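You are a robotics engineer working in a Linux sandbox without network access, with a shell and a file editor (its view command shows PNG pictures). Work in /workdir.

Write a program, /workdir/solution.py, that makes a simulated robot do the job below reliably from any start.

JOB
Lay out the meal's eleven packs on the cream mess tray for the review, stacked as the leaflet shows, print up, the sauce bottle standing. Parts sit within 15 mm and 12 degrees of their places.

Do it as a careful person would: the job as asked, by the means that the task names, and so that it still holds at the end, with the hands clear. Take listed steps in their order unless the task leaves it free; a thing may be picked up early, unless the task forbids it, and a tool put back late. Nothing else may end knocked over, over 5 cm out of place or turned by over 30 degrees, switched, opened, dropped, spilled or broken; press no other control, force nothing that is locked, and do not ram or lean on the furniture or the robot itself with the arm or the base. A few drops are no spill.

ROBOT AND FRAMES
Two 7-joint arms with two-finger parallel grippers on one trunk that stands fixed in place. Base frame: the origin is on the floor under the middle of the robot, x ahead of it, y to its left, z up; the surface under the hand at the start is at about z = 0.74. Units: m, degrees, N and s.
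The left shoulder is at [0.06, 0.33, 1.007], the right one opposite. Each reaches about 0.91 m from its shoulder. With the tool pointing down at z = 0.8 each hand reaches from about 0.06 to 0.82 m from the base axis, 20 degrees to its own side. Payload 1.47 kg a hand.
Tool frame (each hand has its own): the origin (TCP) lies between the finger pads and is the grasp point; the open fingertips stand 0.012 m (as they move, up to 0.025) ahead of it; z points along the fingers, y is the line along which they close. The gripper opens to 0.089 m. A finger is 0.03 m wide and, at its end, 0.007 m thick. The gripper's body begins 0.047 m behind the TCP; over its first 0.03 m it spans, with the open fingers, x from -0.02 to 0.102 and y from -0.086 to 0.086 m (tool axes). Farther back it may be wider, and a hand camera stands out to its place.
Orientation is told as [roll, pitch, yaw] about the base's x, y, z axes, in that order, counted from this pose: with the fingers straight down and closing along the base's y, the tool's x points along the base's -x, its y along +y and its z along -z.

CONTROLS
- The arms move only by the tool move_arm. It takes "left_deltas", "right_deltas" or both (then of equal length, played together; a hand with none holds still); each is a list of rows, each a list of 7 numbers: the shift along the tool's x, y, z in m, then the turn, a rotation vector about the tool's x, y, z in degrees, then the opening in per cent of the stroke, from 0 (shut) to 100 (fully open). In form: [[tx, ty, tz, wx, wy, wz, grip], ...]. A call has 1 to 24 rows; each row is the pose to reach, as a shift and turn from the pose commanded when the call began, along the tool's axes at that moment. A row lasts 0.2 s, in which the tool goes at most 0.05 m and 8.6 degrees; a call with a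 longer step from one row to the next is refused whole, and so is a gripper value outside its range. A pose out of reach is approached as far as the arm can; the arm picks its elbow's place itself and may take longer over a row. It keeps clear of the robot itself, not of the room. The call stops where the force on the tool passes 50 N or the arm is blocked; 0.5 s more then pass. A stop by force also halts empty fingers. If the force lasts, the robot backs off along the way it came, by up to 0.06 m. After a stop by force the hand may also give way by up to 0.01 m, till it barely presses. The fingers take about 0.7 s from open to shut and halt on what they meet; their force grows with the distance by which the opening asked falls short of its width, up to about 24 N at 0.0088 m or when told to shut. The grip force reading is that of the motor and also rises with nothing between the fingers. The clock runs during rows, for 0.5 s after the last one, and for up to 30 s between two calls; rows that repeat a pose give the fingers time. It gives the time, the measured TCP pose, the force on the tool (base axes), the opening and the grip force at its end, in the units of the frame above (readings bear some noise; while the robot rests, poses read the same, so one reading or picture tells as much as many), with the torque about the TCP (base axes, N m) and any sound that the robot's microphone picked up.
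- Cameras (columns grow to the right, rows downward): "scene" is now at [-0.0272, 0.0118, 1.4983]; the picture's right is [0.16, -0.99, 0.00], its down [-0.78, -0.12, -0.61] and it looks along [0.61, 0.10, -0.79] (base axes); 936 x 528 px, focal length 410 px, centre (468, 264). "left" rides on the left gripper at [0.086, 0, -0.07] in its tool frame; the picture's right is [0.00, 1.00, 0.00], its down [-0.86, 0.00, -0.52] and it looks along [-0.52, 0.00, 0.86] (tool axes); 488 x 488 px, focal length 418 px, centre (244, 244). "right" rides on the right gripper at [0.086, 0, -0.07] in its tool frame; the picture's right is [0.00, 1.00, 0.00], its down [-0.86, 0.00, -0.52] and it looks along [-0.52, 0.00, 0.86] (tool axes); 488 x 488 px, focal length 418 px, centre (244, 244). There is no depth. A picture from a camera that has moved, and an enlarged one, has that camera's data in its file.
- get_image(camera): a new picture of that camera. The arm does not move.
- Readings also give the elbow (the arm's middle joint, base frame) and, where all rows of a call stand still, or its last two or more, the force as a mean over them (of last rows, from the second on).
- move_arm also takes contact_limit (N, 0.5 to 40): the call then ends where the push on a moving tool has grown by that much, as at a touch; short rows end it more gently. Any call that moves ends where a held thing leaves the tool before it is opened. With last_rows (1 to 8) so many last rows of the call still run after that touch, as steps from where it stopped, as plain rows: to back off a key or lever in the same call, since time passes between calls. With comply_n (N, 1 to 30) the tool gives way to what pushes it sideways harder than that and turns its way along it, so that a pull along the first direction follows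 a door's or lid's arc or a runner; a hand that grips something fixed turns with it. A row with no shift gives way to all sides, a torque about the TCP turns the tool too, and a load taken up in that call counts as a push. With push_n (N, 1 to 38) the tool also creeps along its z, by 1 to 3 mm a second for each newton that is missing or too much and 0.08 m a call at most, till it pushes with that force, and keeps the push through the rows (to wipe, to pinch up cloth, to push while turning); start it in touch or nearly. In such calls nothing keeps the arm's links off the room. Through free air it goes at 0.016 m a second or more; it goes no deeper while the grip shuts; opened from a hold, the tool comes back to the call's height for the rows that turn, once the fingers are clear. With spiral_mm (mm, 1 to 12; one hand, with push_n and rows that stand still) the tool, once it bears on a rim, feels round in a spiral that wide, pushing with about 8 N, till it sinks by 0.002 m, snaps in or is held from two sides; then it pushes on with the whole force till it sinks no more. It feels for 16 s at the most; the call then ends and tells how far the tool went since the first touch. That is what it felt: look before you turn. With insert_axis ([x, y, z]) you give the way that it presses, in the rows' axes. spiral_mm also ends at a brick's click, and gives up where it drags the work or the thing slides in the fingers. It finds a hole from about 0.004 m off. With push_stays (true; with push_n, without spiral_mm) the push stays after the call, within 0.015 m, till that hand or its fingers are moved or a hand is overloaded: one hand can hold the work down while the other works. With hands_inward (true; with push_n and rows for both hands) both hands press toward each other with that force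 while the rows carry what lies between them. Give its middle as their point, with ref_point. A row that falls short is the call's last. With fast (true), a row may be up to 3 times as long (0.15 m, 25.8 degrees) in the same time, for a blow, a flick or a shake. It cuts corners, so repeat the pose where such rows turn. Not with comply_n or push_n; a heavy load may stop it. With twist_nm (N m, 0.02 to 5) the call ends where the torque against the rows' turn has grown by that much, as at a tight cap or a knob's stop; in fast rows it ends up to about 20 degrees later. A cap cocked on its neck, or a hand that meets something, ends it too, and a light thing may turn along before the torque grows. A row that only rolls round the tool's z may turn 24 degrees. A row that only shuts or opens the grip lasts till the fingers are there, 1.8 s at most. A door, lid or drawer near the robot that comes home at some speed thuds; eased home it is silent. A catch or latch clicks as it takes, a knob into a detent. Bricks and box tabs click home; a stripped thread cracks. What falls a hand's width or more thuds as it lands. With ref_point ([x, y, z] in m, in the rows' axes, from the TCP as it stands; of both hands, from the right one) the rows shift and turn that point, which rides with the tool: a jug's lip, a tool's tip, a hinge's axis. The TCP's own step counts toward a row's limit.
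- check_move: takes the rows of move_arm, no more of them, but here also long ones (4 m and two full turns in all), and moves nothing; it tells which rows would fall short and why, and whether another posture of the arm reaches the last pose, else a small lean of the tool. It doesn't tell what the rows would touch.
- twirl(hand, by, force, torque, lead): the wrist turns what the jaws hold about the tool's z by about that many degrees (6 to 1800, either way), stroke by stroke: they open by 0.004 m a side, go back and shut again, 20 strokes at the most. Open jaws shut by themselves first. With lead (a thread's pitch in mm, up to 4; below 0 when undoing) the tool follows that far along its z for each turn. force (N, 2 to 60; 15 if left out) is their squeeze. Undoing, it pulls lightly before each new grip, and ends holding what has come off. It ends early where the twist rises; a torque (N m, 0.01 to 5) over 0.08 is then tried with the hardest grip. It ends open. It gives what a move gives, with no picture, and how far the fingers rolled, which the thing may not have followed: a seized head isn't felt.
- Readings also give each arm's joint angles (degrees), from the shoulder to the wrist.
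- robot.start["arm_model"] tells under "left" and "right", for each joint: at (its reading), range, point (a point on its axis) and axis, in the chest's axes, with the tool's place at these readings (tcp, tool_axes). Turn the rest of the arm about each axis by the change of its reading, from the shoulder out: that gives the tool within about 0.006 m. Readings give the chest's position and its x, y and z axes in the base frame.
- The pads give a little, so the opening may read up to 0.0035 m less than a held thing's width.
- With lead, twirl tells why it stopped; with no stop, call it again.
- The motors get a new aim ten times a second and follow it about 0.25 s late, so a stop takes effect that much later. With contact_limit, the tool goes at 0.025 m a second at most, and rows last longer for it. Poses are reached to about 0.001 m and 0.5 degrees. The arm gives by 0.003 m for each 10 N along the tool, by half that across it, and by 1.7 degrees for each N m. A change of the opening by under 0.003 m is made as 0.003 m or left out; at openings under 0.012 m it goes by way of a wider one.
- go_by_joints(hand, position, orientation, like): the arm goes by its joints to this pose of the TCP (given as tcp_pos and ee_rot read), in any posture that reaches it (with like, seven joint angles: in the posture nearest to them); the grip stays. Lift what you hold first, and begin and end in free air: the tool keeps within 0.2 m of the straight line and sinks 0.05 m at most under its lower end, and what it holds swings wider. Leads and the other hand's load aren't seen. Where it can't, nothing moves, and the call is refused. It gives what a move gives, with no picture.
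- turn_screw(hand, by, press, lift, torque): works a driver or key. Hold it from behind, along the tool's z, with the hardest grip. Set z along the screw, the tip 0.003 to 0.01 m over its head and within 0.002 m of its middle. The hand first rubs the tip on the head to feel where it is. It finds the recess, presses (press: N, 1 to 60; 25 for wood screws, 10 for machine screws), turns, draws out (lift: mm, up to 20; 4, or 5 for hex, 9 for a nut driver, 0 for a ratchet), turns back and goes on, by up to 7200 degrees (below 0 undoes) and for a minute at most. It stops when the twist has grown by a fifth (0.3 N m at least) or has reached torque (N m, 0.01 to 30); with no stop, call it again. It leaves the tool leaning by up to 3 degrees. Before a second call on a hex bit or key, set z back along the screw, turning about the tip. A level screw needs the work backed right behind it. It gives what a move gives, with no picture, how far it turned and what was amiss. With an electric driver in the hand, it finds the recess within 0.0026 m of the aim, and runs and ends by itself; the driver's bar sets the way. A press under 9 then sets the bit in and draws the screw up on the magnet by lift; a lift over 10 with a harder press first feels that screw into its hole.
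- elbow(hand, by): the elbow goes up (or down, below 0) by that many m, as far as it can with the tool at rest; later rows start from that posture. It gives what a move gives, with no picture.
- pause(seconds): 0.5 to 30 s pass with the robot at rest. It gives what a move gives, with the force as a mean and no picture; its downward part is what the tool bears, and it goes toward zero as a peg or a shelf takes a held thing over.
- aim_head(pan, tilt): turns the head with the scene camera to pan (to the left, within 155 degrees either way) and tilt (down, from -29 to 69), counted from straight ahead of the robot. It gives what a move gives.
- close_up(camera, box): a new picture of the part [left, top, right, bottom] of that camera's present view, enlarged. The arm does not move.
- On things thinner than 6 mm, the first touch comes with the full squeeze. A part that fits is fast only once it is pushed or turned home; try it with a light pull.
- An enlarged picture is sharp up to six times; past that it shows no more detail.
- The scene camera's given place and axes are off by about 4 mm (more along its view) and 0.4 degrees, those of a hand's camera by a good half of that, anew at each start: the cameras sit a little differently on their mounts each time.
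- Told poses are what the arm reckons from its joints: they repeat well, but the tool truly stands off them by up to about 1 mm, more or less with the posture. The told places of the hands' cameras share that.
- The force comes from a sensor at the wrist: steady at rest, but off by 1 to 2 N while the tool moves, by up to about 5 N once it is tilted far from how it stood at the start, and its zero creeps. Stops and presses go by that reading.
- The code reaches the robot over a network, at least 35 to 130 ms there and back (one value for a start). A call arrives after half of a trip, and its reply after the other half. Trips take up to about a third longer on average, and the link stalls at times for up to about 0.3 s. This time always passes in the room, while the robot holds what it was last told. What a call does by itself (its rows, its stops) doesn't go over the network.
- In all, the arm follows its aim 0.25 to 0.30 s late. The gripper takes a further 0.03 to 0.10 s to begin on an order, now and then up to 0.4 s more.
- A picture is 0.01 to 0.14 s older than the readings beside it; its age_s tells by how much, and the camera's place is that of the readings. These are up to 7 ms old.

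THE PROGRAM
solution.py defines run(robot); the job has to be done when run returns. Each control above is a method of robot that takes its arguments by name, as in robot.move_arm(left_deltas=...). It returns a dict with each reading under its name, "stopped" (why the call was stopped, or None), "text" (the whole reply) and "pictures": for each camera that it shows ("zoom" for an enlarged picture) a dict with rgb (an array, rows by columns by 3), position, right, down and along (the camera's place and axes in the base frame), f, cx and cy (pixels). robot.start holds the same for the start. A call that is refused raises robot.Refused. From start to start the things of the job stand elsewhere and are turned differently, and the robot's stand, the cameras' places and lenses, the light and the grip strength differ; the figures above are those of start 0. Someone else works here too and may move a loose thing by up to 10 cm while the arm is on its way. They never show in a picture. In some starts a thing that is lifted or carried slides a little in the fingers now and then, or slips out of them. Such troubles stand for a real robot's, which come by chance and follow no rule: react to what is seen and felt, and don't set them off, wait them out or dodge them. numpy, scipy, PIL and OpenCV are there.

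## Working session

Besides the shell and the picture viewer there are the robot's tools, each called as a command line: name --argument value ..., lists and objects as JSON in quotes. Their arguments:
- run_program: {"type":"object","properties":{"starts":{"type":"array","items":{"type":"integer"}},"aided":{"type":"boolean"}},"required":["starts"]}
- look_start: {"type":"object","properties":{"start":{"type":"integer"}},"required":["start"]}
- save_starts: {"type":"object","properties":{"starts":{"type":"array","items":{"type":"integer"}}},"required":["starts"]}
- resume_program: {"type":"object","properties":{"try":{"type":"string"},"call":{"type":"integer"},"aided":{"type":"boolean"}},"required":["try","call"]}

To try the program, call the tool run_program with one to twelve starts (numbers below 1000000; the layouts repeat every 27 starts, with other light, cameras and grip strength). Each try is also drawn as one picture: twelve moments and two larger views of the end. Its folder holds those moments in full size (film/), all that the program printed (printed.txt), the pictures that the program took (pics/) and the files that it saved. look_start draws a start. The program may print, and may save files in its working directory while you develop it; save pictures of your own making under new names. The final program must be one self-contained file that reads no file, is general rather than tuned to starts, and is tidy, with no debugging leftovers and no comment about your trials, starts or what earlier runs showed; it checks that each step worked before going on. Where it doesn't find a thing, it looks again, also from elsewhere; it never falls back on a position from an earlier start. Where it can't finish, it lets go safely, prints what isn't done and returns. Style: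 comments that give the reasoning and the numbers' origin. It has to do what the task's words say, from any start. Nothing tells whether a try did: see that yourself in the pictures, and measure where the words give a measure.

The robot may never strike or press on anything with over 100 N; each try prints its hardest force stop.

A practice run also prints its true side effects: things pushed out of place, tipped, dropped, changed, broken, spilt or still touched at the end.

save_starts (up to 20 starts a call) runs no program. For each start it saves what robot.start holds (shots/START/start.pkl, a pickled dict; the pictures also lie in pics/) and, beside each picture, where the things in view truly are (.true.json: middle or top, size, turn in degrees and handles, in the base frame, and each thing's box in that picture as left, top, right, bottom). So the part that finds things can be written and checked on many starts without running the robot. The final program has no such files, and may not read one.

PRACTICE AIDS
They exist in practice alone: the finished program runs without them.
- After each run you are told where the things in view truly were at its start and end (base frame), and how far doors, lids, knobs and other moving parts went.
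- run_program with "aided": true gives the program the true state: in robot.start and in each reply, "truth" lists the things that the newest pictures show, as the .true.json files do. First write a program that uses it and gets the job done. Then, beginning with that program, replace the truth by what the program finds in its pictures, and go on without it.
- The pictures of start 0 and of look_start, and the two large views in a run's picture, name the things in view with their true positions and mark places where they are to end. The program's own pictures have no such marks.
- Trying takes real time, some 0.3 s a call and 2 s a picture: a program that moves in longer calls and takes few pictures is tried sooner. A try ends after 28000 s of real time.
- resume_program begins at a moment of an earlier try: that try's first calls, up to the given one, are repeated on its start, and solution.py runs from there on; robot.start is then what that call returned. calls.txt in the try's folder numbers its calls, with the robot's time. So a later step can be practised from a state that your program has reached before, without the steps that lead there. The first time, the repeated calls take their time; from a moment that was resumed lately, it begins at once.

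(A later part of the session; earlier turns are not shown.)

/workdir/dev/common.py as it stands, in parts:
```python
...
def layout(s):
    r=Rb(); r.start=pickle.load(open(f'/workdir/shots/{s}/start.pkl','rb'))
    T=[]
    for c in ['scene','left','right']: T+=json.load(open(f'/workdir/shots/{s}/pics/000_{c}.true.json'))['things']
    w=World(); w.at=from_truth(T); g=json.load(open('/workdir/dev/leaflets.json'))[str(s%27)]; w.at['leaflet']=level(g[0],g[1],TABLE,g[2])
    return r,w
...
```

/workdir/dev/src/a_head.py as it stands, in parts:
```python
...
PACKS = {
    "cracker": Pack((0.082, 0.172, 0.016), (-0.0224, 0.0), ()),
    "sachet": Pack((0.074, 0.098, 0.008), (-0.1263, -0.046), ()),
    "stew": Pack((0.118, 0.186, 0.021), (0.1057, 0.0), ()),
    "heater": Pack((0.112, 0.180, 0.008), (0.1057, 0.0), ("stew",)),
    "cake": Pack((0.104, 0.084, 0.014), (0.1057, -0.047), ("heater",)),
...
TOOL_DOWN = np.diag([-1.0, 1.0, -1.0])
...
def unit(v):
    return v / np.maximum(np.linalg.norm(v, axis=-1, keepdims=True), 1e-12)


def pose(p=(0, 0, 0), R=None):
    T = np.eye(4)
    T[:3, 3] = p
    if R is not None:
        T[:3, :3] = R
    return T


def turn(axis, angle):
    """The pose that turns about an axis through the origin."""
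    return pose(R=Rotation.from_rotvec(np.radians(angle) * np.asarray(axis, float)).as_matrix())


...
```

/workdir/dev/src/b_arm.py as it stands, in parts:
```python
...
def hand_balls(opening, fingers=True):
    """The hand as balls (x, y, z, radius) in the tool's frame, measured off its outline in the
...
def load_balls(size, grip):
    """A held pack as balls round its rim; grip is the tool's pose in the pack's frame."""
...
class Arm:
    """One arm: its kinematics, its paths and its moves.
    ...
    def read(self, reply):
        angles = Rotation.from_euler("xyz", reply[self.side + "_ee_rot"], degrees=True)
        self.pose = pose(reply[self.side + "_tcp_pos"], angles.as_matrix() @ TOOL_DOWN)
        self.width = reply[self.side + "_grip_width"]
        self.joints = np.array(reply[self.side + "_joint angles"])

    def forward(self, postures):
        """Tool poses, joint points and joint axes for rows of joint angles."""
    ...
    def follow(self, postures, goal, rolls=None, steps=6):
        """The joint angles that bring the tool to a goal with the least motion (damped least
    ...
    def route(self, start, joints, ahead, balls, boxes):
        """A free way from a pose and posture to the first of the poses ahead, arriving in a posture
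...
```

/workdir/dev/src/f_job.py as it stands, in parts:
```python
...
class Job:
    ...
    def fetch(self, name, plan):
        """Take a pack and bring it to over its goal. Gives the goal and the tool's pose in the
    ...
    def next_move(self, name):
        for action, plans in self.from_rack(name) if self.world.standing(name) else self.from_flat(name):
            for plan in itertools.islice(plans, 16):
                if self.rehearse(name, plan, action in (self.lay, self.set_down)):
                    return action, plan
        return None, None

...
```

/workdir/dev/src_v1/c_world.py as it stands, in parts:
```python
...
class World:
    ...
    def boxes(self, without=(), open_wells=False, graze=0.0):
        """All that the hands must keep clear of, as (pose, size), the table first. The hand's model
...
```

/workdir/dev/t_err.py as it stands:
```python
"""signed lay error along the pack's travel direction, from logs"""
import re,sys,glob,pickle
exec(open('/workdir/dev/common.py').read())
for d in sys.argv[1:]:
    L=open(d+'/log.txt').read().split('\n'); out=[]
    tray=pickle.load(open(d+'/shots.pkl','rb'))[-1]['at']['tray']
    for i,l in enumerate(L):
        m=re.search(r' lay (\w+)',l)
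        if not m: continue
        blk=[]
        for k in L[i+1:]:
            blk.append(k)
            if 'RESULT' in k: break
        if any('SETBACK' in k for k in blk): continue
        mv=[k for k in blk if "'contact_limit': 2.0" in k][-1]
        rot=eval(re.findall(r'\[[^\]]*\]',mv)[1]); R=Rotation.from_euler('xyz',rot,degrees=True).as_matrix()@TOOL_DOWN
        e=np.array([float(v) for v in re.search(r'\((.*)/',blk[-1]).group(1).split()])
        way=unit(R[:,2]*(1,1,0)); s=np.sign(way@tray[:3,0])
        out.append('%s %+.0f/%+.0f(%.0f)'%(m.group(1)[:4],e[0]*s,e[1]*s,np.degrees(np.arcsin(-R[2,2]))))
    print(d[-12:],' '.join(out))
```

run_program --starts '[58,62,41,73,74,32,38,33]' --aided true

```text
start 58: the program ran to its end; ended at 401 s after 268 calls; force stops 0; side effects: none; picture: runs/018_start58/film.png
truly, at the start (base frame, m): mess tray middle [0.584, -0.016, 0.749], turned -27.0 degrees; stew carton middle [0.582, -0.409, 0.809], turned -98.0 degrees; heater sleeve middle [0.588, -0.362, 0.806], turned -98.0 degrees; raisin pouch middle [0.658, -0.277, 0.802], turned -98.0 degrees; cake pouch middle [0.543, -0.261, 0.802], turned -98.0 degrees; sundries pack middle [0.594, -0.316, 0.798], turned -98.0 degrees; cracker pouch middle [0.7, 0.28, 0.791], turned -88.0 degrees; jam pouch middle [0.49, 0.27, 0.748], turned 62.0 degrees; mint roll middle [0.6, 0.403, 0.749], turned -140.0 degrees; orange drink sachet middle [0.702, 0.233, 0.787], turned -88.0 degrees; match box middle [0.801, 0.354, 0.748], turned -170.0 degrees; mini sauce bottle middle [0.649, 0.336, 0.772], turned 23.0 degrees; pouch rack middle [0.591, -0.339, 0.764], turned -98.0 degrees; pouch rack middle [0.701, 0.256, 0.764], turned -88.0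 degrees
truly, at the end (base frame, m): mess tray middle [0.584, -0.016, 0.749], turned -27.0 degrees; stew carton middle [0.673, -0.062, 0.753], turned 153.0 degrees; heater sleeve middle [0.673, -0.061, 0.768], turned 153.0 degrees; raisin pouch middle [0.699, -0.024, 0.779], turned 153.0 degrees; cake pouch middle [0.655, -0.106, 0.779], turned 152.0 degrees; sundries pack middle [0.678, -0.063, 0.792], turned 153.0 degrees; cracker pouch middle [0.564, -0.005, 0.751], turned -27.0 degrees; jam pouch middle [0.577, 0.019, 0.767], turned -27.0 degrees; mint roll middle [0.542, -0.049, 0.768], turned 153.0 degrees; orange drink sachet middle [0.446, 0.003, 0.747], turned -27.0 degrees; match box middle [0.45, 0.001, 0.759], turned 153.0 degrees; mini sauce bottle middle [0.5, 0.097, 0.775], turned 3.0 degrees
cra:lay sac:lay (-6 -0 0/0) ste:lay (-6 -1 -0/0) hea:lay (-7 -0 0/0) cak:lay (-16 -1 0/0) cak:sli rai:lay (-15 2 0/0) rai:sli sun:lay (10 0 0/0) sun:sli mat:set min:set jam:set bot:set

start 62: the program ran to its end; ended at 454 s after 296 calls; force stops 0; side effects: none; picture: runs/018_start62/film.png
truly, at the start (base frame, m): mess tray middle [0.607, -0.05, 0.749], turned -1.0 degrees; stew carton middle [0.612, -0.384, 0.809], turned -76.0 degrees; heater sleeve middle [0.6, -0.339, 0.806], turned -76.0 degrees; raisin pouch middle [0.634, -0.233, 0.802], turned -76.0 degrees; cake pouch middle [0.521, -0.262, 0.802], turned -76.0 degrees; sundries pack middle [0.589, -0.293, 0.798], turned -76.0 degrees; cracker pouch middle [0.702, 0.228, 0.791], turned -62.0 degrees; jam pouch middle [0.478, 0.228, 0.748], turned -102.0 degrees; mint roll middle [0.886, 0.148, 0.749], turned -132.0 degrees; orange drink sachet middle [0.725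, 0.187, 0.787], turned -62.0 degrees; match box middle [0.663, 0.348, 0.748], turned 144.0 degrees; mini sauce bottle middle [0.775, 0.394, 0.772], turned -147.0 degrees; pouch rack middle [0.595, -0.316, 0.764], turned -76.0 degrees; pouch rack middle [0.713, 0.208, 0.764], turned -62.0 degrees
truly, at the end (base frame, m): mess tray middle [0.608, -0.05, 0.749], turned -1.0 degrees; stew carton middle [0.709, -0.052, 0.753], turned 179.0 degrees; heater sleeve middle [0.714, -0.05, 0.768], turned 180.0 degrees; raisin pouch middle [0.716, -0.005, 0.779], turned 180.0 degrees; cake pouch middle [0.712, -0.098, 0.779], turned 180.0 degrees; sundries pack middle [0.714, -0.052, 0.792], turned 179.0 degrees; cracker pouch middle [0.583, -0.048, 0.751], turned -1.0 degrees; jam pouch middle [0.587, -0.021, 0.767], turned 179.0 degrees; mint roll middle [0.585, -0.098, 0.768], turned 179.0 degrees; orange drink sachet middle [0.477, -0.094, 0.747], turned -1.0 degrees; match box middle [0.482, -0.093, 0.759], turned 179.0 degrees; mini sauce bottle middle [0.484, 0.015, 0.775], turned 179.0 degrees
cra:lay sac:lay ste:lay hea:lay (-8 -1 0/0) hea:sli cak:lay (-13 -0 0/0) cak:sli rai:lay (-13 -0 0/0) rai:sli sun:lay (17 0 0/1) sun:sli mat:set min:set (-230 245 -19/29) min:set jam:set bot:set

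start 41: the program ran to its end; ended at 452 s after 284 calls; force stops 0; side effects: none; picture: runs/018_start41/film.png
truly, at the start (base frame, m): mess tray middle [0.613, -0.053, 0.749], turned -175.0 degrees; stew carton middle [0.678, -0.401, 0.809], turned -100.0 degrees; heater sleeve middle [0.685, -0.355, 0.806], turned -100.0 degrees; raisin pouch middle [0.757, -0.271, 0.802], turned -100.0 degrees; cake pouch middle [0.643, -0.253, 0.802], turned -100.0 degrees; sundries pack middle [0.693, -0.309, 0.798], turned -100.0 degrees; cracker pouch middle [0.61, 0.22, 0.791], turned -96.0 degrees; jam pouch middle [0.92, 0.332, 0.748], turned 112.0 degrees; mint roll middle [0.794, 0.178, 0.749], turned -10.0 degrees; orange drink sachet middle [0.605, 0.173, 0.787], turned -96.0 degrees; match box middle [0.706, 0.304, 0.748], turned 55.0 degrees; mini sauce bottle middle [0.813, 0.258, 0.772], turned 109.0 degrees
truly, at the end (base frame, m): mess tray middle [0.613, -0.053, 0.749], turned -175.0 degrees; stew carton middle [0.504, -0.062, 0.753], turned -175.0 degrees; heater sleeve middle [0.504, -0.063, 0.768], turned -175.0 degrees; raisin pouch middle [0.51, -0.109, 0.779], turned -175.0 degrees; cake pouch middle [0.503, -0.014, 0.779], turned -175.0 degrees; sundries pack middle [0.509, -0.063, 0.792], turned -176.0 degrees; cracker pouch middle [0.638, -0.05, 0.751], turned 5.0 degrees; jam pouch middle [0.637, -0.078, 0.767], turned -175.0 degrees; mint roll middle [0.631, -0.002, 0.768], turned 5.0 degrees; orange drink sachet middle [0.734, 0.004, 0.747], turned 6.0 degrees; match box middle [0.735, 0.003, 0.759], turned 5.0 degrees; mini sauce bottle middle [0.745, -0.104, 0.775], turned 95.0 degrees
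SLID 237 jam [ 4. -4. -1.] 0
cra:lay sac:lay ste:lay hea:lay cak:lay (14 0 0/0) cak:sli rai:lay (17 -1 0/0) rai:sli sun:lay (-22 1 0/0) sun:sli mat:set min:set jam:set (239 -255 -19/38) jam:set bot:set

start 73: the program ran to its end; ended at 712 s after 445 calls; force stops 0; side effects: none; picture: runs/018_start73/film.png
truly, at the start (base frame, m): mess tray middle [0.61, -0.139, 0.749], turned -177.0 degrees; stew carton middle [0.678, -0.443, 0.809], turned -90.0 degrees; heater sleeve middle [0.678, -0.396, 0.806], turned -90.0 degrees; raisin pouch middle [0.735, -0.302, 0.802], turned -90.0 degrees; cake pouch middle [0.619, -0.303, 0.802], turned -90.0 degrees; sundries pack middle [0.678, -0.349, 0.798], turned -90.0 degrees; cracker pouch middle [0.742, 0.274, 0.791], turned -91.0 degrees; jam pouch middle [0.576, 0.294, 0.748], turned 84.0 degrees; mint roll middle [0.513, 0.039, 0.749], turned 157.0 degrees; orange drink sachet middle [0.741, 0.227, 0.787], turned -91.0 degrees; match box middle [0.896, 0.339, 0.748], turned -156.0 degrees; mini sauce bottle middle [0.728, 0.055, 0.772], turned 146.0 degrees; pouch rack middle [0.678, -0.373, 0.764], turned -90.0 degrees
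truly, at the end (base frame, m): mess tray middle [0.61, -0.139, 0.749], turned -177.0 degrees; stew carton middle [0.501, -0.145, 0.753], turned -177.0 degrees; heater sleeve middle [0.5, -0.144, 0.768], turned -177.0 degrees; raisin pouch middle [0.506, -0.191, 0.779], turned -176.0 degrees; cake pouch middle [0.49, -0.097, 0.779], turned -176.0 degrees; sundries pack middle [0.679, -0.35, 0.798], turned 90.0 degrees; cracker pouch middle [0.638, -0.136, 0.751], turned 3.0 degrees; jam pouch middle [0.634, -0.165, 0.767], turned 3.0 degrees; mint roll middle [0.63, -0.089, 0.768], turned -177.0 degrees; orange drink sachet middle [0.735, -0.086, 0.747], turned 3.0 degrees; match box middle [0.735, -0.087, 0.759], turned -177.0 degrees; mini sauce bottle middle [0.74, -0.193, 0.775], turned 123.0 degrees
cake: it found no way there; nothing moved
cake: it found no way there; nothing moved
cake: it found no way there; nothing moved
cake: it found no way there; nothing moved
sundries: it found no way there; nothing moved
sundries: it found no way there; nothing moved
sundries: it found no way there; nothing moved
sundries: it found no way there; nothing moved
sundries: it found no way there; nothing moved
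sundries: it found no way there; nothing moved
sundries: it found no way there; nothing moved
sundries: it found no way there; nothing moved
Not done: sundries
cra:lay (-6 -2 0/0) sac:lay ste:lay hea:lay cak:lay ! (-107 212 23/90) cak:lay ! (-107 211 23/90) cak:lay ! (-108 211 23/90) cak:lay ! (-109 211 23/90) cak:lay (12 -0 0/1) rai:lay (11 -0 0/0) rai:sli sun:lay ! (-163 214 6/90) sun:lay ! (-163 214 6/90) sun:lay ! (-163 214 6/90) sun:lay ! (-163 214 6/90) sun:lay ! (-163 214 6/90) sun:lay ! (-163 214 6/90) sun:lay ! (-164 214 6/90) sun:lay ! (-164 214 6/90) mat:set min:set jam:set bot:set

start 74: the program ran to its end; ended at 427 s after 269 calls; force stops 0; side effects: none; picture: runs/018_start74/film.png
truly, at the start (base frame, m): mess tray middle [0.513, -0.056, 0.749], turned -12.0 degrees; stew carton middle [0.698, -0.419, 0.809], turned -90.0 degrees; heater sleeve middle [0.698, -0.372, 0.806], turned -90.0 degrees; raisin pouch middle [0.755, -0.277, 0.802], turned -90.0 degrees; cake pouch middle [0.639, -0.278, 0.802], turned -90.0 degrees; sundries pack middle [0.697, -0.325, 0.798], turned -90.0 degrees; cracker pouch middle [0.507, 0.259, 0.791], turned -127.0 degrees; jam pouch middle [0.531, 0.411, 0.748], turned 6.0 degrees; mint roll middle [0.683, 0.128, 0.749], turned -177.0 degrees; orange drink sachet middle [0.479, 0.222, 0.787], turned -127.0 degrees; mini sauce bottle middle [0.867, 0.249, 0.772], turned -112.0 degrees; pouch rack middle [0.493, 0.24, 0.764], turned -127.0 degrees
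truly, at the end (base frame, m): mess tray middle [0.513, -0.056, 0.749], turned -12.0 degrees; stew carton middle [0.614, -0.078, 0.753], turned 168.0 degrees; heater sleeve middle [0.613, -0.077, 0.768], turned 168.0 degrees; raisin pouch middle [0.624, -0.033, 0.779], turned 168.0 degrees; cake pouch middle [0.607, -0.124, 0.779], turned 168.0 degrees; sundries pack middle [0.616, -0.078, 0.792], turned 168.0 degrees; cracker pouch middle [0.494, -0.053, 0.751], turned -12.0 degrees; jam pouch middle [0.497, -0.025, 0.767], turned 168.0 degrees; mint roll middle [0.481, -0.099, 0.768], turned 168.0 degrees; orange drink sachet middle [0.38, -0.074, 0.747], turned -12.0 degrees; match box middle [0.38, -0.075, 0.759], turned -12.0 degrees; mini sauce bottle middle [0.403, 0.031, 0.775], turned -72.0 degrees
cra:lay sac:lay ste:lay hea:lay cak:lay (-12 -1 0/0) cak:sli rai:lay (-15 -0 0/0) rai:sli sun:lay (30 -1 0/1) sun:sli mat:set min:set jam:set bot:set

start 32: the program ran to its end; ended at 478 s after 305 calls; force stops 0; side effects: none; picture: runs/018_start32/film.png
truly, at the start (base frame, m): mess tray middle [0.616, 0.008, 0.749], turned -176.0 degrees; stew carton middle [0.693, -0.393, 0.809], turned -75.0 degrees; heater sleeve middle [0.68, -0.348, 0.806], turned -75.0 degrees; raisin pouch middle [0.711, -0.242, 0.802], turned -75.0 degrees; cake pouch middle [0.599, -0.273, 0.802], turned -75.0 degrees; sundries pack middle [0.668, -0.303, 0.798], turned -75.0 degrees; cracker pouch middle [0.725, 0.266, 0.791], turned -88.0 degrees; jam pouch middle [0.748, 0.357, 0.748], turned -29.0 degrees; mint roll middle [0.557, 0.321, 0.749], turned 114.0 degrees; orange drink sachet middle [0.727, 0.219, 0.787], turned -88.0 degrees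; match box middle [0.893, 0.379, 0.748], turned -13.0 degrees; mini sauce bottle middle [0.857, 0.444, 0.772], turned -25.0 degrees; pouch rack middle [0.674, -0.326, 0.764], turned -75.0 degrees
truly, at the end (base frame, m): mess tray middle [0.616, 0.008, 0.749], turned -176.0 degrees; stew carton middle [0.508, 0.001, 0.753], turned -176.0 degrees; heater sleeve middle [0.509, 0.0, 0.768], turned -176.0 degrees; raisin pouch middle [0.512, -0.046, 0.779], turned -175.0 degrees; cake pouch middle [0.506, 0.047, 0.779], turned -176.0 degrees; sundries pack middle [0.51, 0.0, 0.792], turned -175.0 degrees; cracker pouch middle [0.644, 0.012, 0.751], turned 4.0 degrees; jam pouch middle [0.641, -0.017, 0.767], turned -176.0 degrees; mint roll middle [0.635, 0.058, 0.768], turned -176.0 degrees; orange drink sachet middle [0.736, 0.063, 0.747], turned 4.0 degrees; match box middle [0.739, 0.063, 0.759], turned 4.0 degrees; mini sauce bottle middle [0.747, -0.045, 0.775], turned -54.0 degrees
SLID 28 cracker [ 5.  3. -0.] 0
SLID 173 sundries [4. 0. 0.] 0
mints: stopped (left hand): the held thing left the tool; the commanded pose is now the measured one
SLID 276 jam [ 0. -0. -4.] 1
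cra:lay (-6 -2 0/0) sac:lay ste:lay hea:lay cak:lay (14 1 0/0) cak:sli rai:lay (10 -1 0/0) rai:sli sun:lay (-28 1 0/1) sun:sli mat:set (314 -168 -11/86) mat:set min:set ! (45 -239 -19/60) min:set jam:set bot:set

start 38: the program ran to its end; ended at 998 s after 657 calls; force stops 0; side effects: none; picture: runs/018_start38/film.png
truly, at the start (base frame, m): mess tray middle [0.515, -0.034, 0.749], turned -13.0 degrees; stew carton middle [0.477, -0.44, 0.809], turned -113.0 degrees; heater sleeve middle [0.495, -0.397, 0.806], turned -113.0 degrees; raisin pouch middle [0.584, -0.332, 0.802], turned -113.0 degrees; cake pouch middle [0.476, -0.288, 0.802], turned -113.0 degrees; sundries pack middle [0.512, -0.353, 0.798], turned -113.0 degrees; cracker pouch middle [0.623, 0.215, 0.791], turned -88.0 degrees; jam pouch middle [0.463, 0.3, 0.748], turned -102.0 degrees; mint roll middle [0.591, 0.3, 0.749], turned -119.0 degrees; orange drink sachet middle [0.624, 0.168, 0.787], turned -88.0 degrees; match box middle [0.742, 0.363, 0.748], turned 129.0 degrees; mini sauce bottle middle [0.857, 0.289, 0.772], turned -78.0 degrees; pouch rack middle [0.504, -0.375, 0.764], turned -112.0 degrees
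truly, at the end (base frame, m): mess tray middle [0.522, -0.034, 0.749], turned -13.0 degrees; stew carton middle [0.623, -0.058, 0.753], turned 167.0 degrees; heater sleeve middle [0.623, -0.057, 0.768], turned 167.0 degrees; raisin pouch middle [0.635, -0.012, 0.779], turned 166.0 degrees; cake pouch middle [0.614, -0.103, 0.779], turned 166.0 degrees; sundries pack middle [0.625, -0.058, 0.792], turned 166.0 degrees; cracker pouch middle [0.625, 0.216, 0.791], turned 92.0 degrees; jam pouch middle [0.488, -0.002, 0.751], turned 164.0 degrees; mint roll middle [0.49, -0.076, 0.752], turned 167.0 degrees; orange drink sachet middle [0.389, -0.051, 0.747], turned -13.0 degrees; match box middle [0.389, -0.049, 0.759], turned 166.0 degrees; mini sauce bottle middle [0.413, 0.055, 0.775], turned -133.0 degrees; pouch rack middle [0.504, -0.375, 0.764], turned -112.0 degrees
cracker: it found no way there; nothing moved
cracker: it found no way there; nothing moved
cracker: it found no way there; nothing moved
cracker: it found no way there; nothing moved
cracker: it found no way there; nothing moved
cracker: it found no way there; nothing moved
cracker: it found no way there; nothing moved
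cracker: it found no way there; nothing moved
Not done: cracker
SLID 295 sundries [ 6. -1.  1.] 0
matches: stopped in row 3 (left hand): the held thing left the tool; the commanded pose is now the measured one
Not done: mints
jam: the fingers met something
SLID 519 jam [-1. -1. -4.] 0
jam: stopped in row 3 (right hand): the held thing left the tool; the commanded pose is now the measured one
MOVED 634 tray [0.007 0.    0.   ] set_down jam
MOVED 634 stew [ 0.007 -0.001  0.   ] set_down jam
MOVED 634 heater [0.007 0.    0.   ] set_down jam
MOVED 634 raisins [0.008 0.    0.   ] set_down jam
MOVED 634 cake [0.008 0.    0.   ] set_down jam
MOVED 634 sundries [0.008 0.    0.   ] set_down jam
MOVED 634 mints [0.007 0.001 0.   ] set_down jam
MOVED 634 sachet [0.007 0.001 0.   ] set_down jam
MOVED 634 matches [0.007 0.001 0.   ] set_down jam
Not done: jam
cra:lay ! (72 267 40/90) cra:lay ! (71 268 40/90) cra:lay ! (72 268 40/90) cra:lay ! (72 268 40/90) cra:lay ! (72 268 40/90) cra:lay ! (72 268 40/90) cra:lay ! (73 269 40/90) cra:lay ! (73 268 40/90) sac:lay ste:lay hea:lay cak:lay (-10 -1 0/0) cak:sli rai:lay (-9 0 0/0) rai:sli sun:lay (30 -1 0/1) sun:sli mat:set ! (258 484 -11/38) mat:set min:set (-0 -0 -16/0) min:set (-0 -0 -16/0) min:set (1 -0 -16/0) min:set (-0 1 -16/0) min:set (-0 -0 -16/1) min:set (-0 -0 -16/1) min:set (-1 0 -16/0) min:set (1 -0 -16/0) jam:set ! (-154 270 -19/88) jam:set (1 0 -16/0) jam:set (0 1 -16/0) jam:set (-0 -1 -16/0) jam:set (-0 -1 -16/0) jam:set (0 1 -16/0) jam:set (-0 0 -16/1) jam:set ! (-18 -4 -16/3) bot:set

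start 33: the program ran to its end; ended at 601 s after 405 calls; force stops 0; side effects: none; picture: runs/018_start33/film.png
truly, at the start (base frame, m): mess tray middle [0.665, 0.042, 0.749], turned -84.0 degrees; stew carton middle [0.602, -0.356, 0.809], turned -83.0 degrees; heater sleeve middle [0.596, -0.31, 0.806], turned -83.0 degrees; raisin pouch middle [0.641, -0.209, 0.802], turned -83.0 degrees; cake pouch middle [0.526, -0.225, 0.802], turned -83.0 degrees; sundries pack middle [0.59, -0.263, 0.798], turned -83.0 degrees; cracker pouch middle [0.714, 0.38, 0.791], turned -107.0 degrees; jam pouch middle [0.535, 0.44, 0.748], turned 49.0 degrees; mint roll middle [0.862, 0.337, 0.749], turned 44.0 degrees; orange drink sachet middle [0.7, 0.335, 0.787], turned -107.0 degrees; match box middle [0.849, 0.474, 0.748], turned 32.0 degrees; mini sauce bottle middle [0.671, 0.52, 0.772], turned 68.0 degrees; pouch rack middle [0.593, -0.286, 0.764], turned -82.0 degrees
truly, at the end (base frame, m): mess tray middle [0.665, 0.042, 0.749], turned -84.0 degrees; stew carton middle [0.677, -0.065, 0.753], turned -82.0 degrees; heater sleeve middle [0.676, -0.062, 0.768], turned -82.0 degrees; raisin pouch middle [0.722, -0.058, 0.779], turned -84.0 degrees; cake pouch middle [0.63, -0.05, 0.779], turned 97.0 degrees; sundries pack middle [0.676, -0.067, 0.792], turned -83.0 degrees; cracker pouch middle [0.663, 0.064, 0.751], turned -83.0 degrees; jam pouch middle [0.691, 0.068, 0.767], turned 96.0 degrees; mint roll middle [0.615, 0.06, 0.768], turned -83.0 degrees; orange drink sachet middle [0.607, 0.168, 0.747], turned -84.0 degrees; match box middle [0.607, 0.165, 0.759], turned -83.0 degrees; mini sauce bottle middle [0.713, 0.175,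 0.775], turned 37.0 degrees
SLID 84 heater [ 3. -1. -2.] 0
cake: it found no way there; nothing moved
cake: it found no way there; nothing moved
cake: it found no way there; nothing moved
cake: it found no way there; nothing moved
cake: it found no way there; nothing moved
cake: it found no way there; nothing moved
cake: it found no way there; nothing moved
SLID 252 cake [-2.  3.  0.] 0
Not done: cake
SLID 319 matches [-2.  1. -5.] 6
cra:lay sac:lay (-5 1 0/0) ste:lay hea:lay cak:lay ! (145 -119 23/90) cak:lay ! (145 -119 23/90) cak:lay ! (145 -119 23/90) cak:lay ! (145 -119 23/90) cak:lay ! (145 -119 23/90) cak:lay ! (145 -119 23/90) cak:lay ! (144 -119 23/90) cak:lay (-17 1 0/1) rai:lay (16 -1 0/0) rai:sli sun:lay mat:set min:set (-25 -223 -19/84) min:set jam:set bot:set
```

```bash
cd /workdir/runs; for s in 73 38 33; do grep -m1 -B7 -A3 "no way" 018_start$s/log.txt | cut -c1-170; grep -m1 -i "no way\|refus" 018_start$s/calls.txt | cut -c1-330; done; grep -h -o "off [0-9]*" 018_start*/log.txt | sort -k2 -n | uniq -c | tail -8; grep -h SPENT 018_start58/log.txt
```

```text
103 t170.2   swing r -> [0.619, -0.3023, 0.9106] [0.2, -0.4, -179.9] w0.0372 j [3, 20, 0, 100, 0, 60, 3] off 1 
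105 t173.1   move r 4 {'contact_limit': 4} -> [0.6193, -0.3028, 0.8658] [0.1, -0.2, 180.0] F[-0.2, 0.0, 0.3] w0.0372 j [3, 23, 0, 103, 0, 54, 3]  
106 t174.6   move r 4 {'contact_limit': 3.0} -> [0.6192, -0.3027, 0.8514] [0.1, -0.2, 180.0] F[-0.2, -0.1, 0.1] w0.0372 j [3, 24, 0, 104, 0, 52, 3]  
107 t176.1   move r 2  -> [0.6191, -0.3027, 0.8514] [0.1, -0.2, 180.0] F[-0.3, 0.0, 0.4] w0.0121 j [3, 24, 0, 104, 0, 51, 3]  
108 t177.8   move r 5  -> [0.6192, -0.3031, 0.901] [0.1, -0.2, 180.0] F[-0.3, 0.1, -0.5] w0.0121 j [3, 21, 0, 101, 0, 58, 3]  
109 t179.0   move r 2  -> [0.6183, -0.3033, 0.9606] [0.1, -0.3, -180.0] F[-0.2, -0.2, -0.3] w0.0121 j [3, 18, 0, 95, 0, 67, 3]  
110 t181.6   swing r -> [0.5745, -0.2959, 1.0477] [12.8, -40.7, -67.5] w0.0121 j [14, -6, 3, 121, -48, 55, -75] off 4 
111 t181.6 SETBACK it found no way there; nothing moved
112 t184.3   swing r -> [0.6187, -0.3035, 0.9609] [0.2, 0.0, -179.8] w0.0121 j [3, 17, -1, 96, 0, 67, 3] off 1 
113 t185.4   move r 2  -> [0.6193, -0.3035, 0.9019] [0.2, 0.1, -179.8] F[0.4, 0.0, 0.0] w0.0121 j [3, 20, -1, 101, 0, 58, 3]  
114 t188.7   move r 13 {'contact_limit': 2.0} -> [0.6193, -0.303, 0.8516] [0.2, -0.1, -179.8] F[0.0, -0.2, 0.1] w0.0121 j [3, 24, 0, 104, 0, 51, 3]  
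19 t32.2   swing l -> [0.6228, 0.2159, 0.8896] [-0.1, -0.1, -177.9] w0.0376 j [11, 24, 0, 98, 0, 58, 14] off 1 
21 t35.7   move l 4 {'contact_limit': 4} -> [0.6236, 0.2149, 0.8445] [-0.1, -0.1, -177.9] F[-0.2, 0.3, 0.3] w0.0376 j [11, 28, 0, 100, 0, 52, 14]  
22 t37.2   move l 4 {'contact_limit': 3.0} -> [0.6228, 0.2148, 0.8295] [-0.1, -0.1, -177.9] F[-0.1, 0.1, 0.2] w0.0376 j [11, 29, 0, 101, 0, 50, 14]  
23 t38.4   move l 2  -> [0.6229, 0.2148, 0.83] [-0.1, -0.1, -177.9] F[0.0, 0.1, 1.1] w0.0123 j [11, 29, 0, 101, 0, 50, 14]  
24 t40.1   move l 5  -> [0.6226, 0.2153, 0.8789] [-0.1, -0.1, -177.9] F[0.1, 0.0, -0.5] w0.0123 j [11, 25, 1, 99, 0, 57, 14]  
25 t41.2   move l 2  -> [0.6229, 0.2151, 0.9186] [-0.1, -0.2, -177.9] F[-0.1, 0.0, -1.0] w0.0123 j [11, 22, 1, 96, 0, 62, 14]  
26 t43.8   swing l -> [0.6053, 0.1812, 1.0185] [-16.8, -38.7, 63.3] w0.0123 j [25, 5, 2, 113, -49, 53, -68] off 2 
27 t43.8 SETBACK it found no way there; nothing moved
28 t46.5   swing l -> [0.6234, 0.2155, 0.9192] [0.2, -0.2, -178.0] w0.0123 j [12, 22, -1, 95, 1, 62, 13] off 1 
29 t47.6   move l 2  -> [0.6232, 0.2154, 0.8789] [0.1, -0.2, -178.1] F[-0.3, -0.2, -0.4] w0.0123 j [12, 25, -1, 99, 1, 57, 13]  
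30 t51.1   move l 13 {'contact_limit': 2.0} -> [0.6231, 0.2156, 0.8298] [0.1, -0.2, -178.1] F[0.0, 0.0, -0.2] w0.0123 j [12, 29, -1, 101, 1, 50, 13] stopped in row 13 (le
95 t148.1   swing l -> [0.5082, -0.227, 0.9269] [0.0, -25.2, 8.2] w0.034 j [56, 45, 2, 64, -28, 64, -103] off 1 
96 t149.7   move l 1  -> [0.5069, -0.2281, 0.9078] [0.0, -25.2, 8.2] F[-0.3, 0.0, 0.3] w0.034 j [56, 46, 2, 65, -28, 61, -102]  
98 t152.4   move l 4 {'contact_limit': 4} -> [0.5261, -0.2248, 0.8662] [0.1, -25.2, 8.2] F[-0.4, -0.4, 0.0] w0.034 j [55, 50, 2, 64, -29, 57, -102]  
99 t153.8   move l 4 {'contact_limit': 3.0} -> [0.5262, -0.2253, 0.8512] [0.0, -25.2, 8.2] F[-0.3, -0.3, 0.5] w0.034 j [55, 51, 2, 65, -29, 56, -101]  
100 t155.2   move l 2  -> [0.5262, -0.2253, 0.8514] [0.0, -25.3, 8.2] F[-0.4, -0.3, 0.6] w0.012 j [55, 51, 2, 65, -29, 56, -101]  
101 t156.8   move l 5  -> [0.5261, -0.2247, 0.9013] [0.0, -25.2, 8.2] F[-0.3, 0.0, -0.4] w0.012 j [55, 48, 2, 62, -28, 61, -104]  
102 t157.9   move l 2  -> [0.5258, -0.2255, 0.9415] [0.0, -25.1, 8.2] F[-0.2, -0.5, -0.7] w0.012 j [55, 47, 3, 58, -27, 67, -106]  
103 t157.9 SETBACK it found no way there; nothing moved
104 t158.8   swing l -> [0.5261, -0.2254, 0.9414] [0.0, -25.2, 8.2] w0.012 j [55, 47, 3, 58, -27, 67, -106] off 3 
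105 t159.8   move l 2  -> [0.5261, -0.225, 0.9011] [0.1, -25.3, 8.2] F[-0.7, -0.2, -0.4] w0.012 j [55, 48, 3, 62, -28, 61, -103]  
106 t163.5   move l 13 {'contact_limit': 2.0} -> [0.5264, -0.2249, 0.8513] [0.0, -25.2, 8.2] F[-0.2, -0.2, 0.1] w0.012 j [54, 51, 2, 65, -30, 56, -101] stopped in row 13 
     27 off 5
     23 off 6
      5 off 7
      7 off 8
      3 off 9
      1 off 10
      1 off 11
      1 off 25
268 t400.9 SPENT {'go_by_joints': 267, 'aim_head': 1, 'get_image': 23, 'close_up': 70, 'move_arm': 380} total 752
```

```bash
cd /workdir/runs; grep -h -B8 -A4 "SETBACK stopped" 018_start32/log.txt 018_start38/log.txt | cut -c1-200 | head -48; head -c 600 018_start73/calls.txt
```

```text
234 t382.8   move l 2  -> [0.3201, 0.5602, 1.04] [0.0, -0.1, -160.1] F[0.5, -0.7, 0.8] w0.0384 j [-40, -26, -1, 130, -1, 76, -21]  
235 t384.6   swing l -> [0.5574, 0.3207, 0.8271] [0.1, -0.3, 114.1] w0.0384 j [0, 16, 1, 121, -1, 43, -64] off 1 
237 t387.3   move l 4 {'contact_limit': 4} -> [0.5574, 0.3211, 0.7826] [-0.1, -0.1, 114.2] F[0.3, -0.3, 0.6] w0.0384 j [0, 22, 1, 122, -1, 36, -64]  
238 t388.8   move l 4 {'contact_limit': 3.0} -> [0.557, 0.321, 0.7677] [-0.1, -0.1, 114.2] F[0.2, -0.4, 0.5] w0.0384 j [0, 24, 1, 122, -1, 34, -64]  
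239 t390.2   move l 2  -> [0.5569, 0.321, 0.7678] [-0.1, -0.1, 114.2] F[0.3, -0.5, 0.6] w0.018 j [0, 24, 1, 122, -1, 34, -64]  
240 t391.4   move l 3  -> [0.5565, 0.3213, 0.7974] [0.0, -0.1, 114.2] F[0.1, -0.2, 0.2] w0.018 j [0, 20, 1, 122, -1, 38, -64]  
241 t392.3   move l 1  -> [0.5565, 0.3214, 0.8171] [-0.1, -0.1, 114.2] F[-0.1, -0.5, -0.2] w0.018 j [0, 17, 1, 122, -1, 41, -64]  
242 t393.8   swing l -> [0.5848, 0.2634, 0.876] [-0.5, 0.6, 130.3] w0.0 j [6, 16, 1, 112, 0, 51, -42] off 25 stopped (left hand): the held thing left the tool; the commanded pose is now the measured o
242 t393.8 SETBACK stopped (left hand): the held thing left the tool; the commanded pose is now the measured one
243 t395.2   move l 4  -> [0.5825, 0.2683, 0.9311] [-0.2, 0.1, 130.4] F[-0.1, -0.4, 0.6] w0.0 j [6, 12, 1, 108, 0, 60, -43]  
244 t397.1   swing l -> [0.3194, 0.5603, 1.0402] [0.2, 0.2, -160.0] w0.0 j [-40, -26, -1, 130, 0, 76, -21] off 1 
246 t397.1 RESULT mints(45 -239 -19/60)
246 t397.1 set_down mints left cost 0.3 grip 0.3 width 0.018
--
313 t507.8 set_down matches left cost 0.7 grip 0.6 width 0.036
314 t510.4   move l 2  -> [0.3198, 0.5602, 1.0402] [-0.1, 0.1, -160.0] F[-0.1, -0.2, 0.3] w0.0561 j [-40, -26, -2, 130, -1, 76, -21]  
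315 t512.2   swing l -> [0.563, 0.5334, 0.9935] [-0.6, -0.6, 164.4] w0.0561 j [-22, 13, 0, 96, -1, 71, -37] off 1 
316 t513.8   swing l -> [0.7423, 0.3626, 0.8265] [0.2, 0.0, 129.1] w0.0561 j [-3, 52, 0, 62, 0, 66, -54] off 1 
318 t516.6   move l 4 {'contact_limit': 4} -> [0.7417, 0.3626, 0.7818] [0.2, 0.1, 129.2] F[-0.3, 0.0, 0.3] w0.0561 j [-3, 55, 0, 64, 0, 61, -54]  
319 t518.0   move l 4 {'contact_limit': 3.0} -> [0.7422, 0.3628, 0.7671] [0.2, 0.1, 129.2] F[-0.2, -0.2, 0.5] w0.0561 j [-3, 57, 0, 64, 0, 59, -54]  
320 t519.5   move l 2  -> [0.7423, 0.3628, 0.7672] [0.2, 0.1, 129.2] F[-0.3, -0.1, 0.4] w0.0352 j [-3, 57, 0, 64, 0, 59, -54]  
321 t520.8   move l 3  -> [0.7419, 0.3627, 0.7967] [0.2, 0.1, 129.2] F[-0.1, -0.3, 0.0] w0.0 j [-3, 54, 0, 64, 0, 62, -54] stopped in row 3 (left hand): the held thing left the tool; the commanded pos
321 t520.8 SETBACK stopped in row 3 (left hand): the held thing left the tool; the commanded pose is now the measured one
322 t522.3   move l 4  -> [0.7418, 0.3626, 0.857] [0.2, 0.1, 129.2] F[-0.3, -0.3, -0.1] w0.0 j [-3, 50, 0, 60, 0, 69, -54]  
323 t524.7   swing l -> [0.5605, 0.5333, 1.0067] [0.0, -0.2, 164.6] w0.0 j [-21, 12, -1, 95, 0, 73, -38] off 1 
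324 t526.4   swing l -> [0.3203, 0.5601, 1.0393] [-0.1, 0.3, -160.1] w0.0 j [-40, -26, -2, 130, -1, 76, -21] off 2 
326 t526.4 RESULT matches(258 484 -11/38)
--
622 t946.3 set_down jam right cost 0.8 grip 0.8 width 0.050
623 t948.2   move r 2  -> [0.3203, -0.5599, 1.0403] [-0.1, 0.0, 160.2] F[0.0, -1.0, 0.0] w0.07 j [-40, -26, -2, 130, -1, 76, -21]  
624 t950.7   swing r -> [0.5218, -0.3497, 0.9582] [0.2, -0.2, -151.1] w0.07 j [-5, -1, 2, 119, 0, 62, -31] off 3 
625 t952.2   swing r -> [0.4975, -0.0029, 0.8276] [-0.3, 0.0, -102.1] w0.07 j [36, 24, 1, 109, 0, 47, -41] off 1 
627 t955.8   move r 4 {'contact_limit': 4} -> [0.4984, -0.0017, 0.7833] [-0.2, 0.2, -102.2] F[-0.2, -0.9, 0.2] w0.07 j [36, 29, 1, 110, 0, 41, -41]  
628 t957.2   move r 4 {'contact_limit': 3.0} -> [0.4989, -0.0018, 0.7689] [-0.2, 0.2, -102.2] F[-0.9, -1.5, 2.1] w0.07 j [36, 31, 1, 110, 0, 39, -41]  
629 t958.7   move r 2  -> [0.4999, 0.0008, 0.7748] [-0.3, 0.4, -101.9] F[-0.9, 0.8, 10.0] w0.0444 j [36, 30, 1, 109, 0, 40, -41]  
630 t959.8   move r 3  -> [0.498, -0.002, 0.798] [0.0, -0.1, -102.0] F[-0.4, -0.7, 0.0] w0.0 j [36, 27, 1, 110, -1, 43, -41] stopped in row 3 (right hand): the held thing left the tool; the commanded 
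630 t959.8 SETBACK stopped in row 3 (right hand): the held thing left the tool; the commanded pose is now the measured one
631 t961.3   move r 4  -> [0.4977, -0.0025, 0.8581] [0.1, 0.0, -102.0] F[-0.3, -0.8, 0.1] w0.0 j [35, 21, 2, 108, -1, 51, -40]  
632 t962.9   swing r -> [0.5182, -0.3501, 0.9721] [0.2, -0.1, -151.3] w0.0 j [3, -2, -5, 119, 0, 64, -31] off 6 
633 t964.6   swing r -> [0.3196, -0.5601, 1.0401] [-0.2, 0.1, 160.0] w0.0 j [-40, -26, -1, 130, 0, 76, -21] off 2 
634 t964.6 MOVED tray [0.007 0.    0.   ]
1 2.2 s go_by_joints
2 4.4 s go_by_joints
3 6.6 s go_by_joints
4 8.7 s go_by_joints
5 9.9 s aim_head
6 10.1 s get_image
7 12.4 s go_by_joints
8 14.9 s go_by_joints
9 15.0 s get_image
10 17.6 s go_by_joints
11 19.2 s go_by_joints
12 21.6 s go_by_joints
13 21.7 s get_image
14 24.0 s go_by_joints
15 24.1 s close_up
16 24.3 s close_up
17 27.0 s move_arm
18 30.0 s go_by_joints
19 30.1 s get_image
20 33.6 s move_arm
21 35.1 s move_arm
22 36.4 s move_arm
23 38.1 s move_arm
24 39.4 s move_arm
25 40.7 s go_by_joints
26 43.7 s go_by_joints
27 45.2 s go_by_joints
28 46.2 s move_arm
29 46.4 s close_up
30 
```

```bash
cd /workdir/dev; cat > t_ref.py <<'E'
exec(open('/workdir/dev/common.py').read())
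for s,name,n,side,pos,rot,q in [(73,'cake',102,'right',[0.6192, -0.3031, 0.901],[0,0,180],[3, 21, 0, 101, 0, 58, 3]),(38,'cracker',18,'left',[0.6226, 0.2153, 0.8789],[0,0,-178],[11, 25, 1, 99, 0, 57, 14]),(33,'cake',94,'left',[0.5261, -0.2247, 0.9013],[0,-25.2,8.2],[55, 48, 2, 62, -28, 61, -104])]:
    r,w=layout(s%27); sh=pickle.load(open(f'../runs/018_start{s}/shots.pkl','rb')); w.at=[x for x in sh if x['n']<=n][-1]['at']
    job=Job.__new__(Job); job.world=w; job.arms=[Arm(r,'left'),Arm(r,'right')]
    for a in job.arms:
        a.aim=pose((0.32, 0.56 * a.sign, 1.04)) @ turn(Z, 180 + 20 * a.sign) @ pose(R=TOOL_DOWN); a.joints=np.array([-40., -26, -1, 130, 0, 76, -21])
    act,plan=job.next_move(name); arm=plan.arm
    load=np.r_[hand_balls(plan.grip.width), load_balls(PACKS[name].size, plan.grip.tool)]
    up,hops,over=arm.route(plan.fetch[-1],np.array(q,float),plan.put,load,w.boxes(without=(name,)))
    qs=np.r_[arm.follow(np.array([q],float),up)[0],hops]; print(s,arm.side)
    for a,b in zip(qs,qs[1:]):
        path=arm.forward(np.linspace(a,b,30))[0][:,:3,3]; d=unit(path[-1]-path[0]); rr=path-path[0]
        print(a.round(),b.round(),path[-1],'dev %.2f sink %.3f'%(np.linalg.norm(rr-np.outer(rr@d,d),axis=1).max(),min(path[0,2],path[-1,2])-path[:,2].min()), Rotation.from_matrix(arm.forward([b])[0][0,:3,:3]@TOOL_DOWN).as_euler('xyz',degrees=True).round())
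E
python3 t_ref.py
```

```text
73 right
[ 3. 18. -0. 96.  0. 67.  3.] [ 18.  -6.  -1. 121. -48.  55. -75.] [ 0.575 -0.296  1.047] dev 0.01 sink 0.000 [ 13. -41. -68.]
[ 18.  -6.  -1. 121. -48.  55. -75.] [  33.   -6.   -2.  147.  -96.   20. -153.] [ 0.46  -0.1    0.888] dev 0.04 sink 0.000 [-45.  -0.  93.]
38 left
[11. 22.  1. 96. -0. 62. 14.] [ 27.   5.  -1. 113. -49.  53. -69.] [0.606 0.181 1.018] dev 0.01 sink 0.000 [-17. -39.  63.]
[ 27.   5.  -1. 113. -49.  53. -69.] [  44.   11.   -2.  130.  -97.   20. -151.] [ 0.473 -0.024  0.865] dev 0.04 sink 0.000 [  45.   -0. -103.]
33 left
[  55.   47.    3.   58.  -27.   66. -106.] [ 36.  38.   1.  60.  11.  86. -55.] [ 0.535 -0.087  0.991] dev 0.02 sink 0.000 [10.  8. 90.]
[ 36.  38.   1.  60.  11.  86. -55.] [17. 52. -0. 63. 50. 82. -3.] [ 0.625 -0.027  0.888] dev 0.01 sink 0.000 [ 48. -17. 168.]
```

```bash
cd /workdir/dev; python3 t_err.py ../runs/018_start*; grep -h -A12 "lay sundries" ../runs/018_start74/log.txt | cut -c1-150 | tail -4;  grep -h -A17 "lay sundries" ../runs/018_start74/log.txt | cut -c1-150 | tail -5
```

```text
/018_start32 crac +6/+2(45) sach -3/+0(45) stew -3/+1(45) heat -2/-1(45) cake -14/-1(45) rais -10/+1(45) sund +28/-1(45)
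/018_start33 crac +0/+0(45) sach -5/+1(45) stew -2/-1(45) heat +1/-0(45) cake -17/+1(40) rais -16/+1(45) sund -4/+0(45)
/018_start38 sach +1/-0(45) stew -2/+0(45) heat -3/+0(45) cake -10/-1(45) rais -9/+0(45) sund +30/-1(45)
/018_start41 crac +3/+1(45) sach -1/+0(45) stew -4/+1(45) heat -4/-0(45) cake -14/-0(45) rais -17/+1(44) sund +22/-1(45)
/018_start58 crac -1/+0(45) sach -6/-0(45) stew -6/-1(45) heat -7/-0(45) cake -16/-1(45) rais -15/+2(45) sund +10/+0(45)
/018_start62 crac -2/+2(45) sach -4/-0(45) stew -4/-0(45) heat -8/-1(44) cake -13/-0(45) rais -13/-0(45) sund +17/+0(45)
/018_start73 crac +6/+2(44) sach +0/+1(45) stew -4/-0(45) heat -4/+1(45) cake -12/+0(45) rais -11/+0(44)
/018_start74 crac +2/-0(45) sach -0/+1(45) stew -2/-1(45) heat -4/+0(45) cake -12/-1(45) rais -15/-0(44) sund +30/-1(45)
167 t272.3   swing r -> [0.5915, -0.0724, 0.8962] [-44.9, -0.2, 78.1] w0.012 j [29, 15, 2, 120, -76, 30, -163] off 1 
168 t272.3 HELD sundries [ 1.4 -0.8  0.9] tilt -0
169 t273.4   move r 2  -> [0.5915, -0.0724, 0.8759] [-44.9, -0.2, 78.0] F[1.3, 2.0, 0.5] w0.012 j [29, 18, 2, 120, -79, 30, -159]  
170 t275.6   move r 8 {'contact_limit': 2.0} -> [0.5919, -0.0728, 0.8545] [-45.0, -0.2, 78.0] F[1.0, 1.7, 0.9] w0.012 j [30, 20, 1, 120, -83, 29, -155
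171 t276.8   move r 2  -> [0.5919, -0.0728, 0.8546] [-45.0, -0.1, 78.0] F[0.9, 1.7, 0.7] w0.038 j [30, 20, 1, 120, -83, 29, -155]  
172 t280.9   move r 17  -> [0.5505, -0.0635, 0.9019] [-45.0, 0.3, 78.0] F[1.0, 2.0, 0.2] w0.038 j [32, 10, 4, 126, -75, 34, -161]  
173 t284.0   swing r -> [0.5163, -0.45, 0.9906] [-1.3, -31.9, -70.5] w0.038 j [-2, -8, -1, 128, -38, 55, -91] off 3 
174 t286.1   swing r -> [0.3202, -0.5594, 1.0395] [-0.1, -0.1, 160.0] w0.038 j [-40, -26, -1, 130, -1, 76, -21] off 2 
176 t286.1 RESULT sundries(30 -1 0/1)
```

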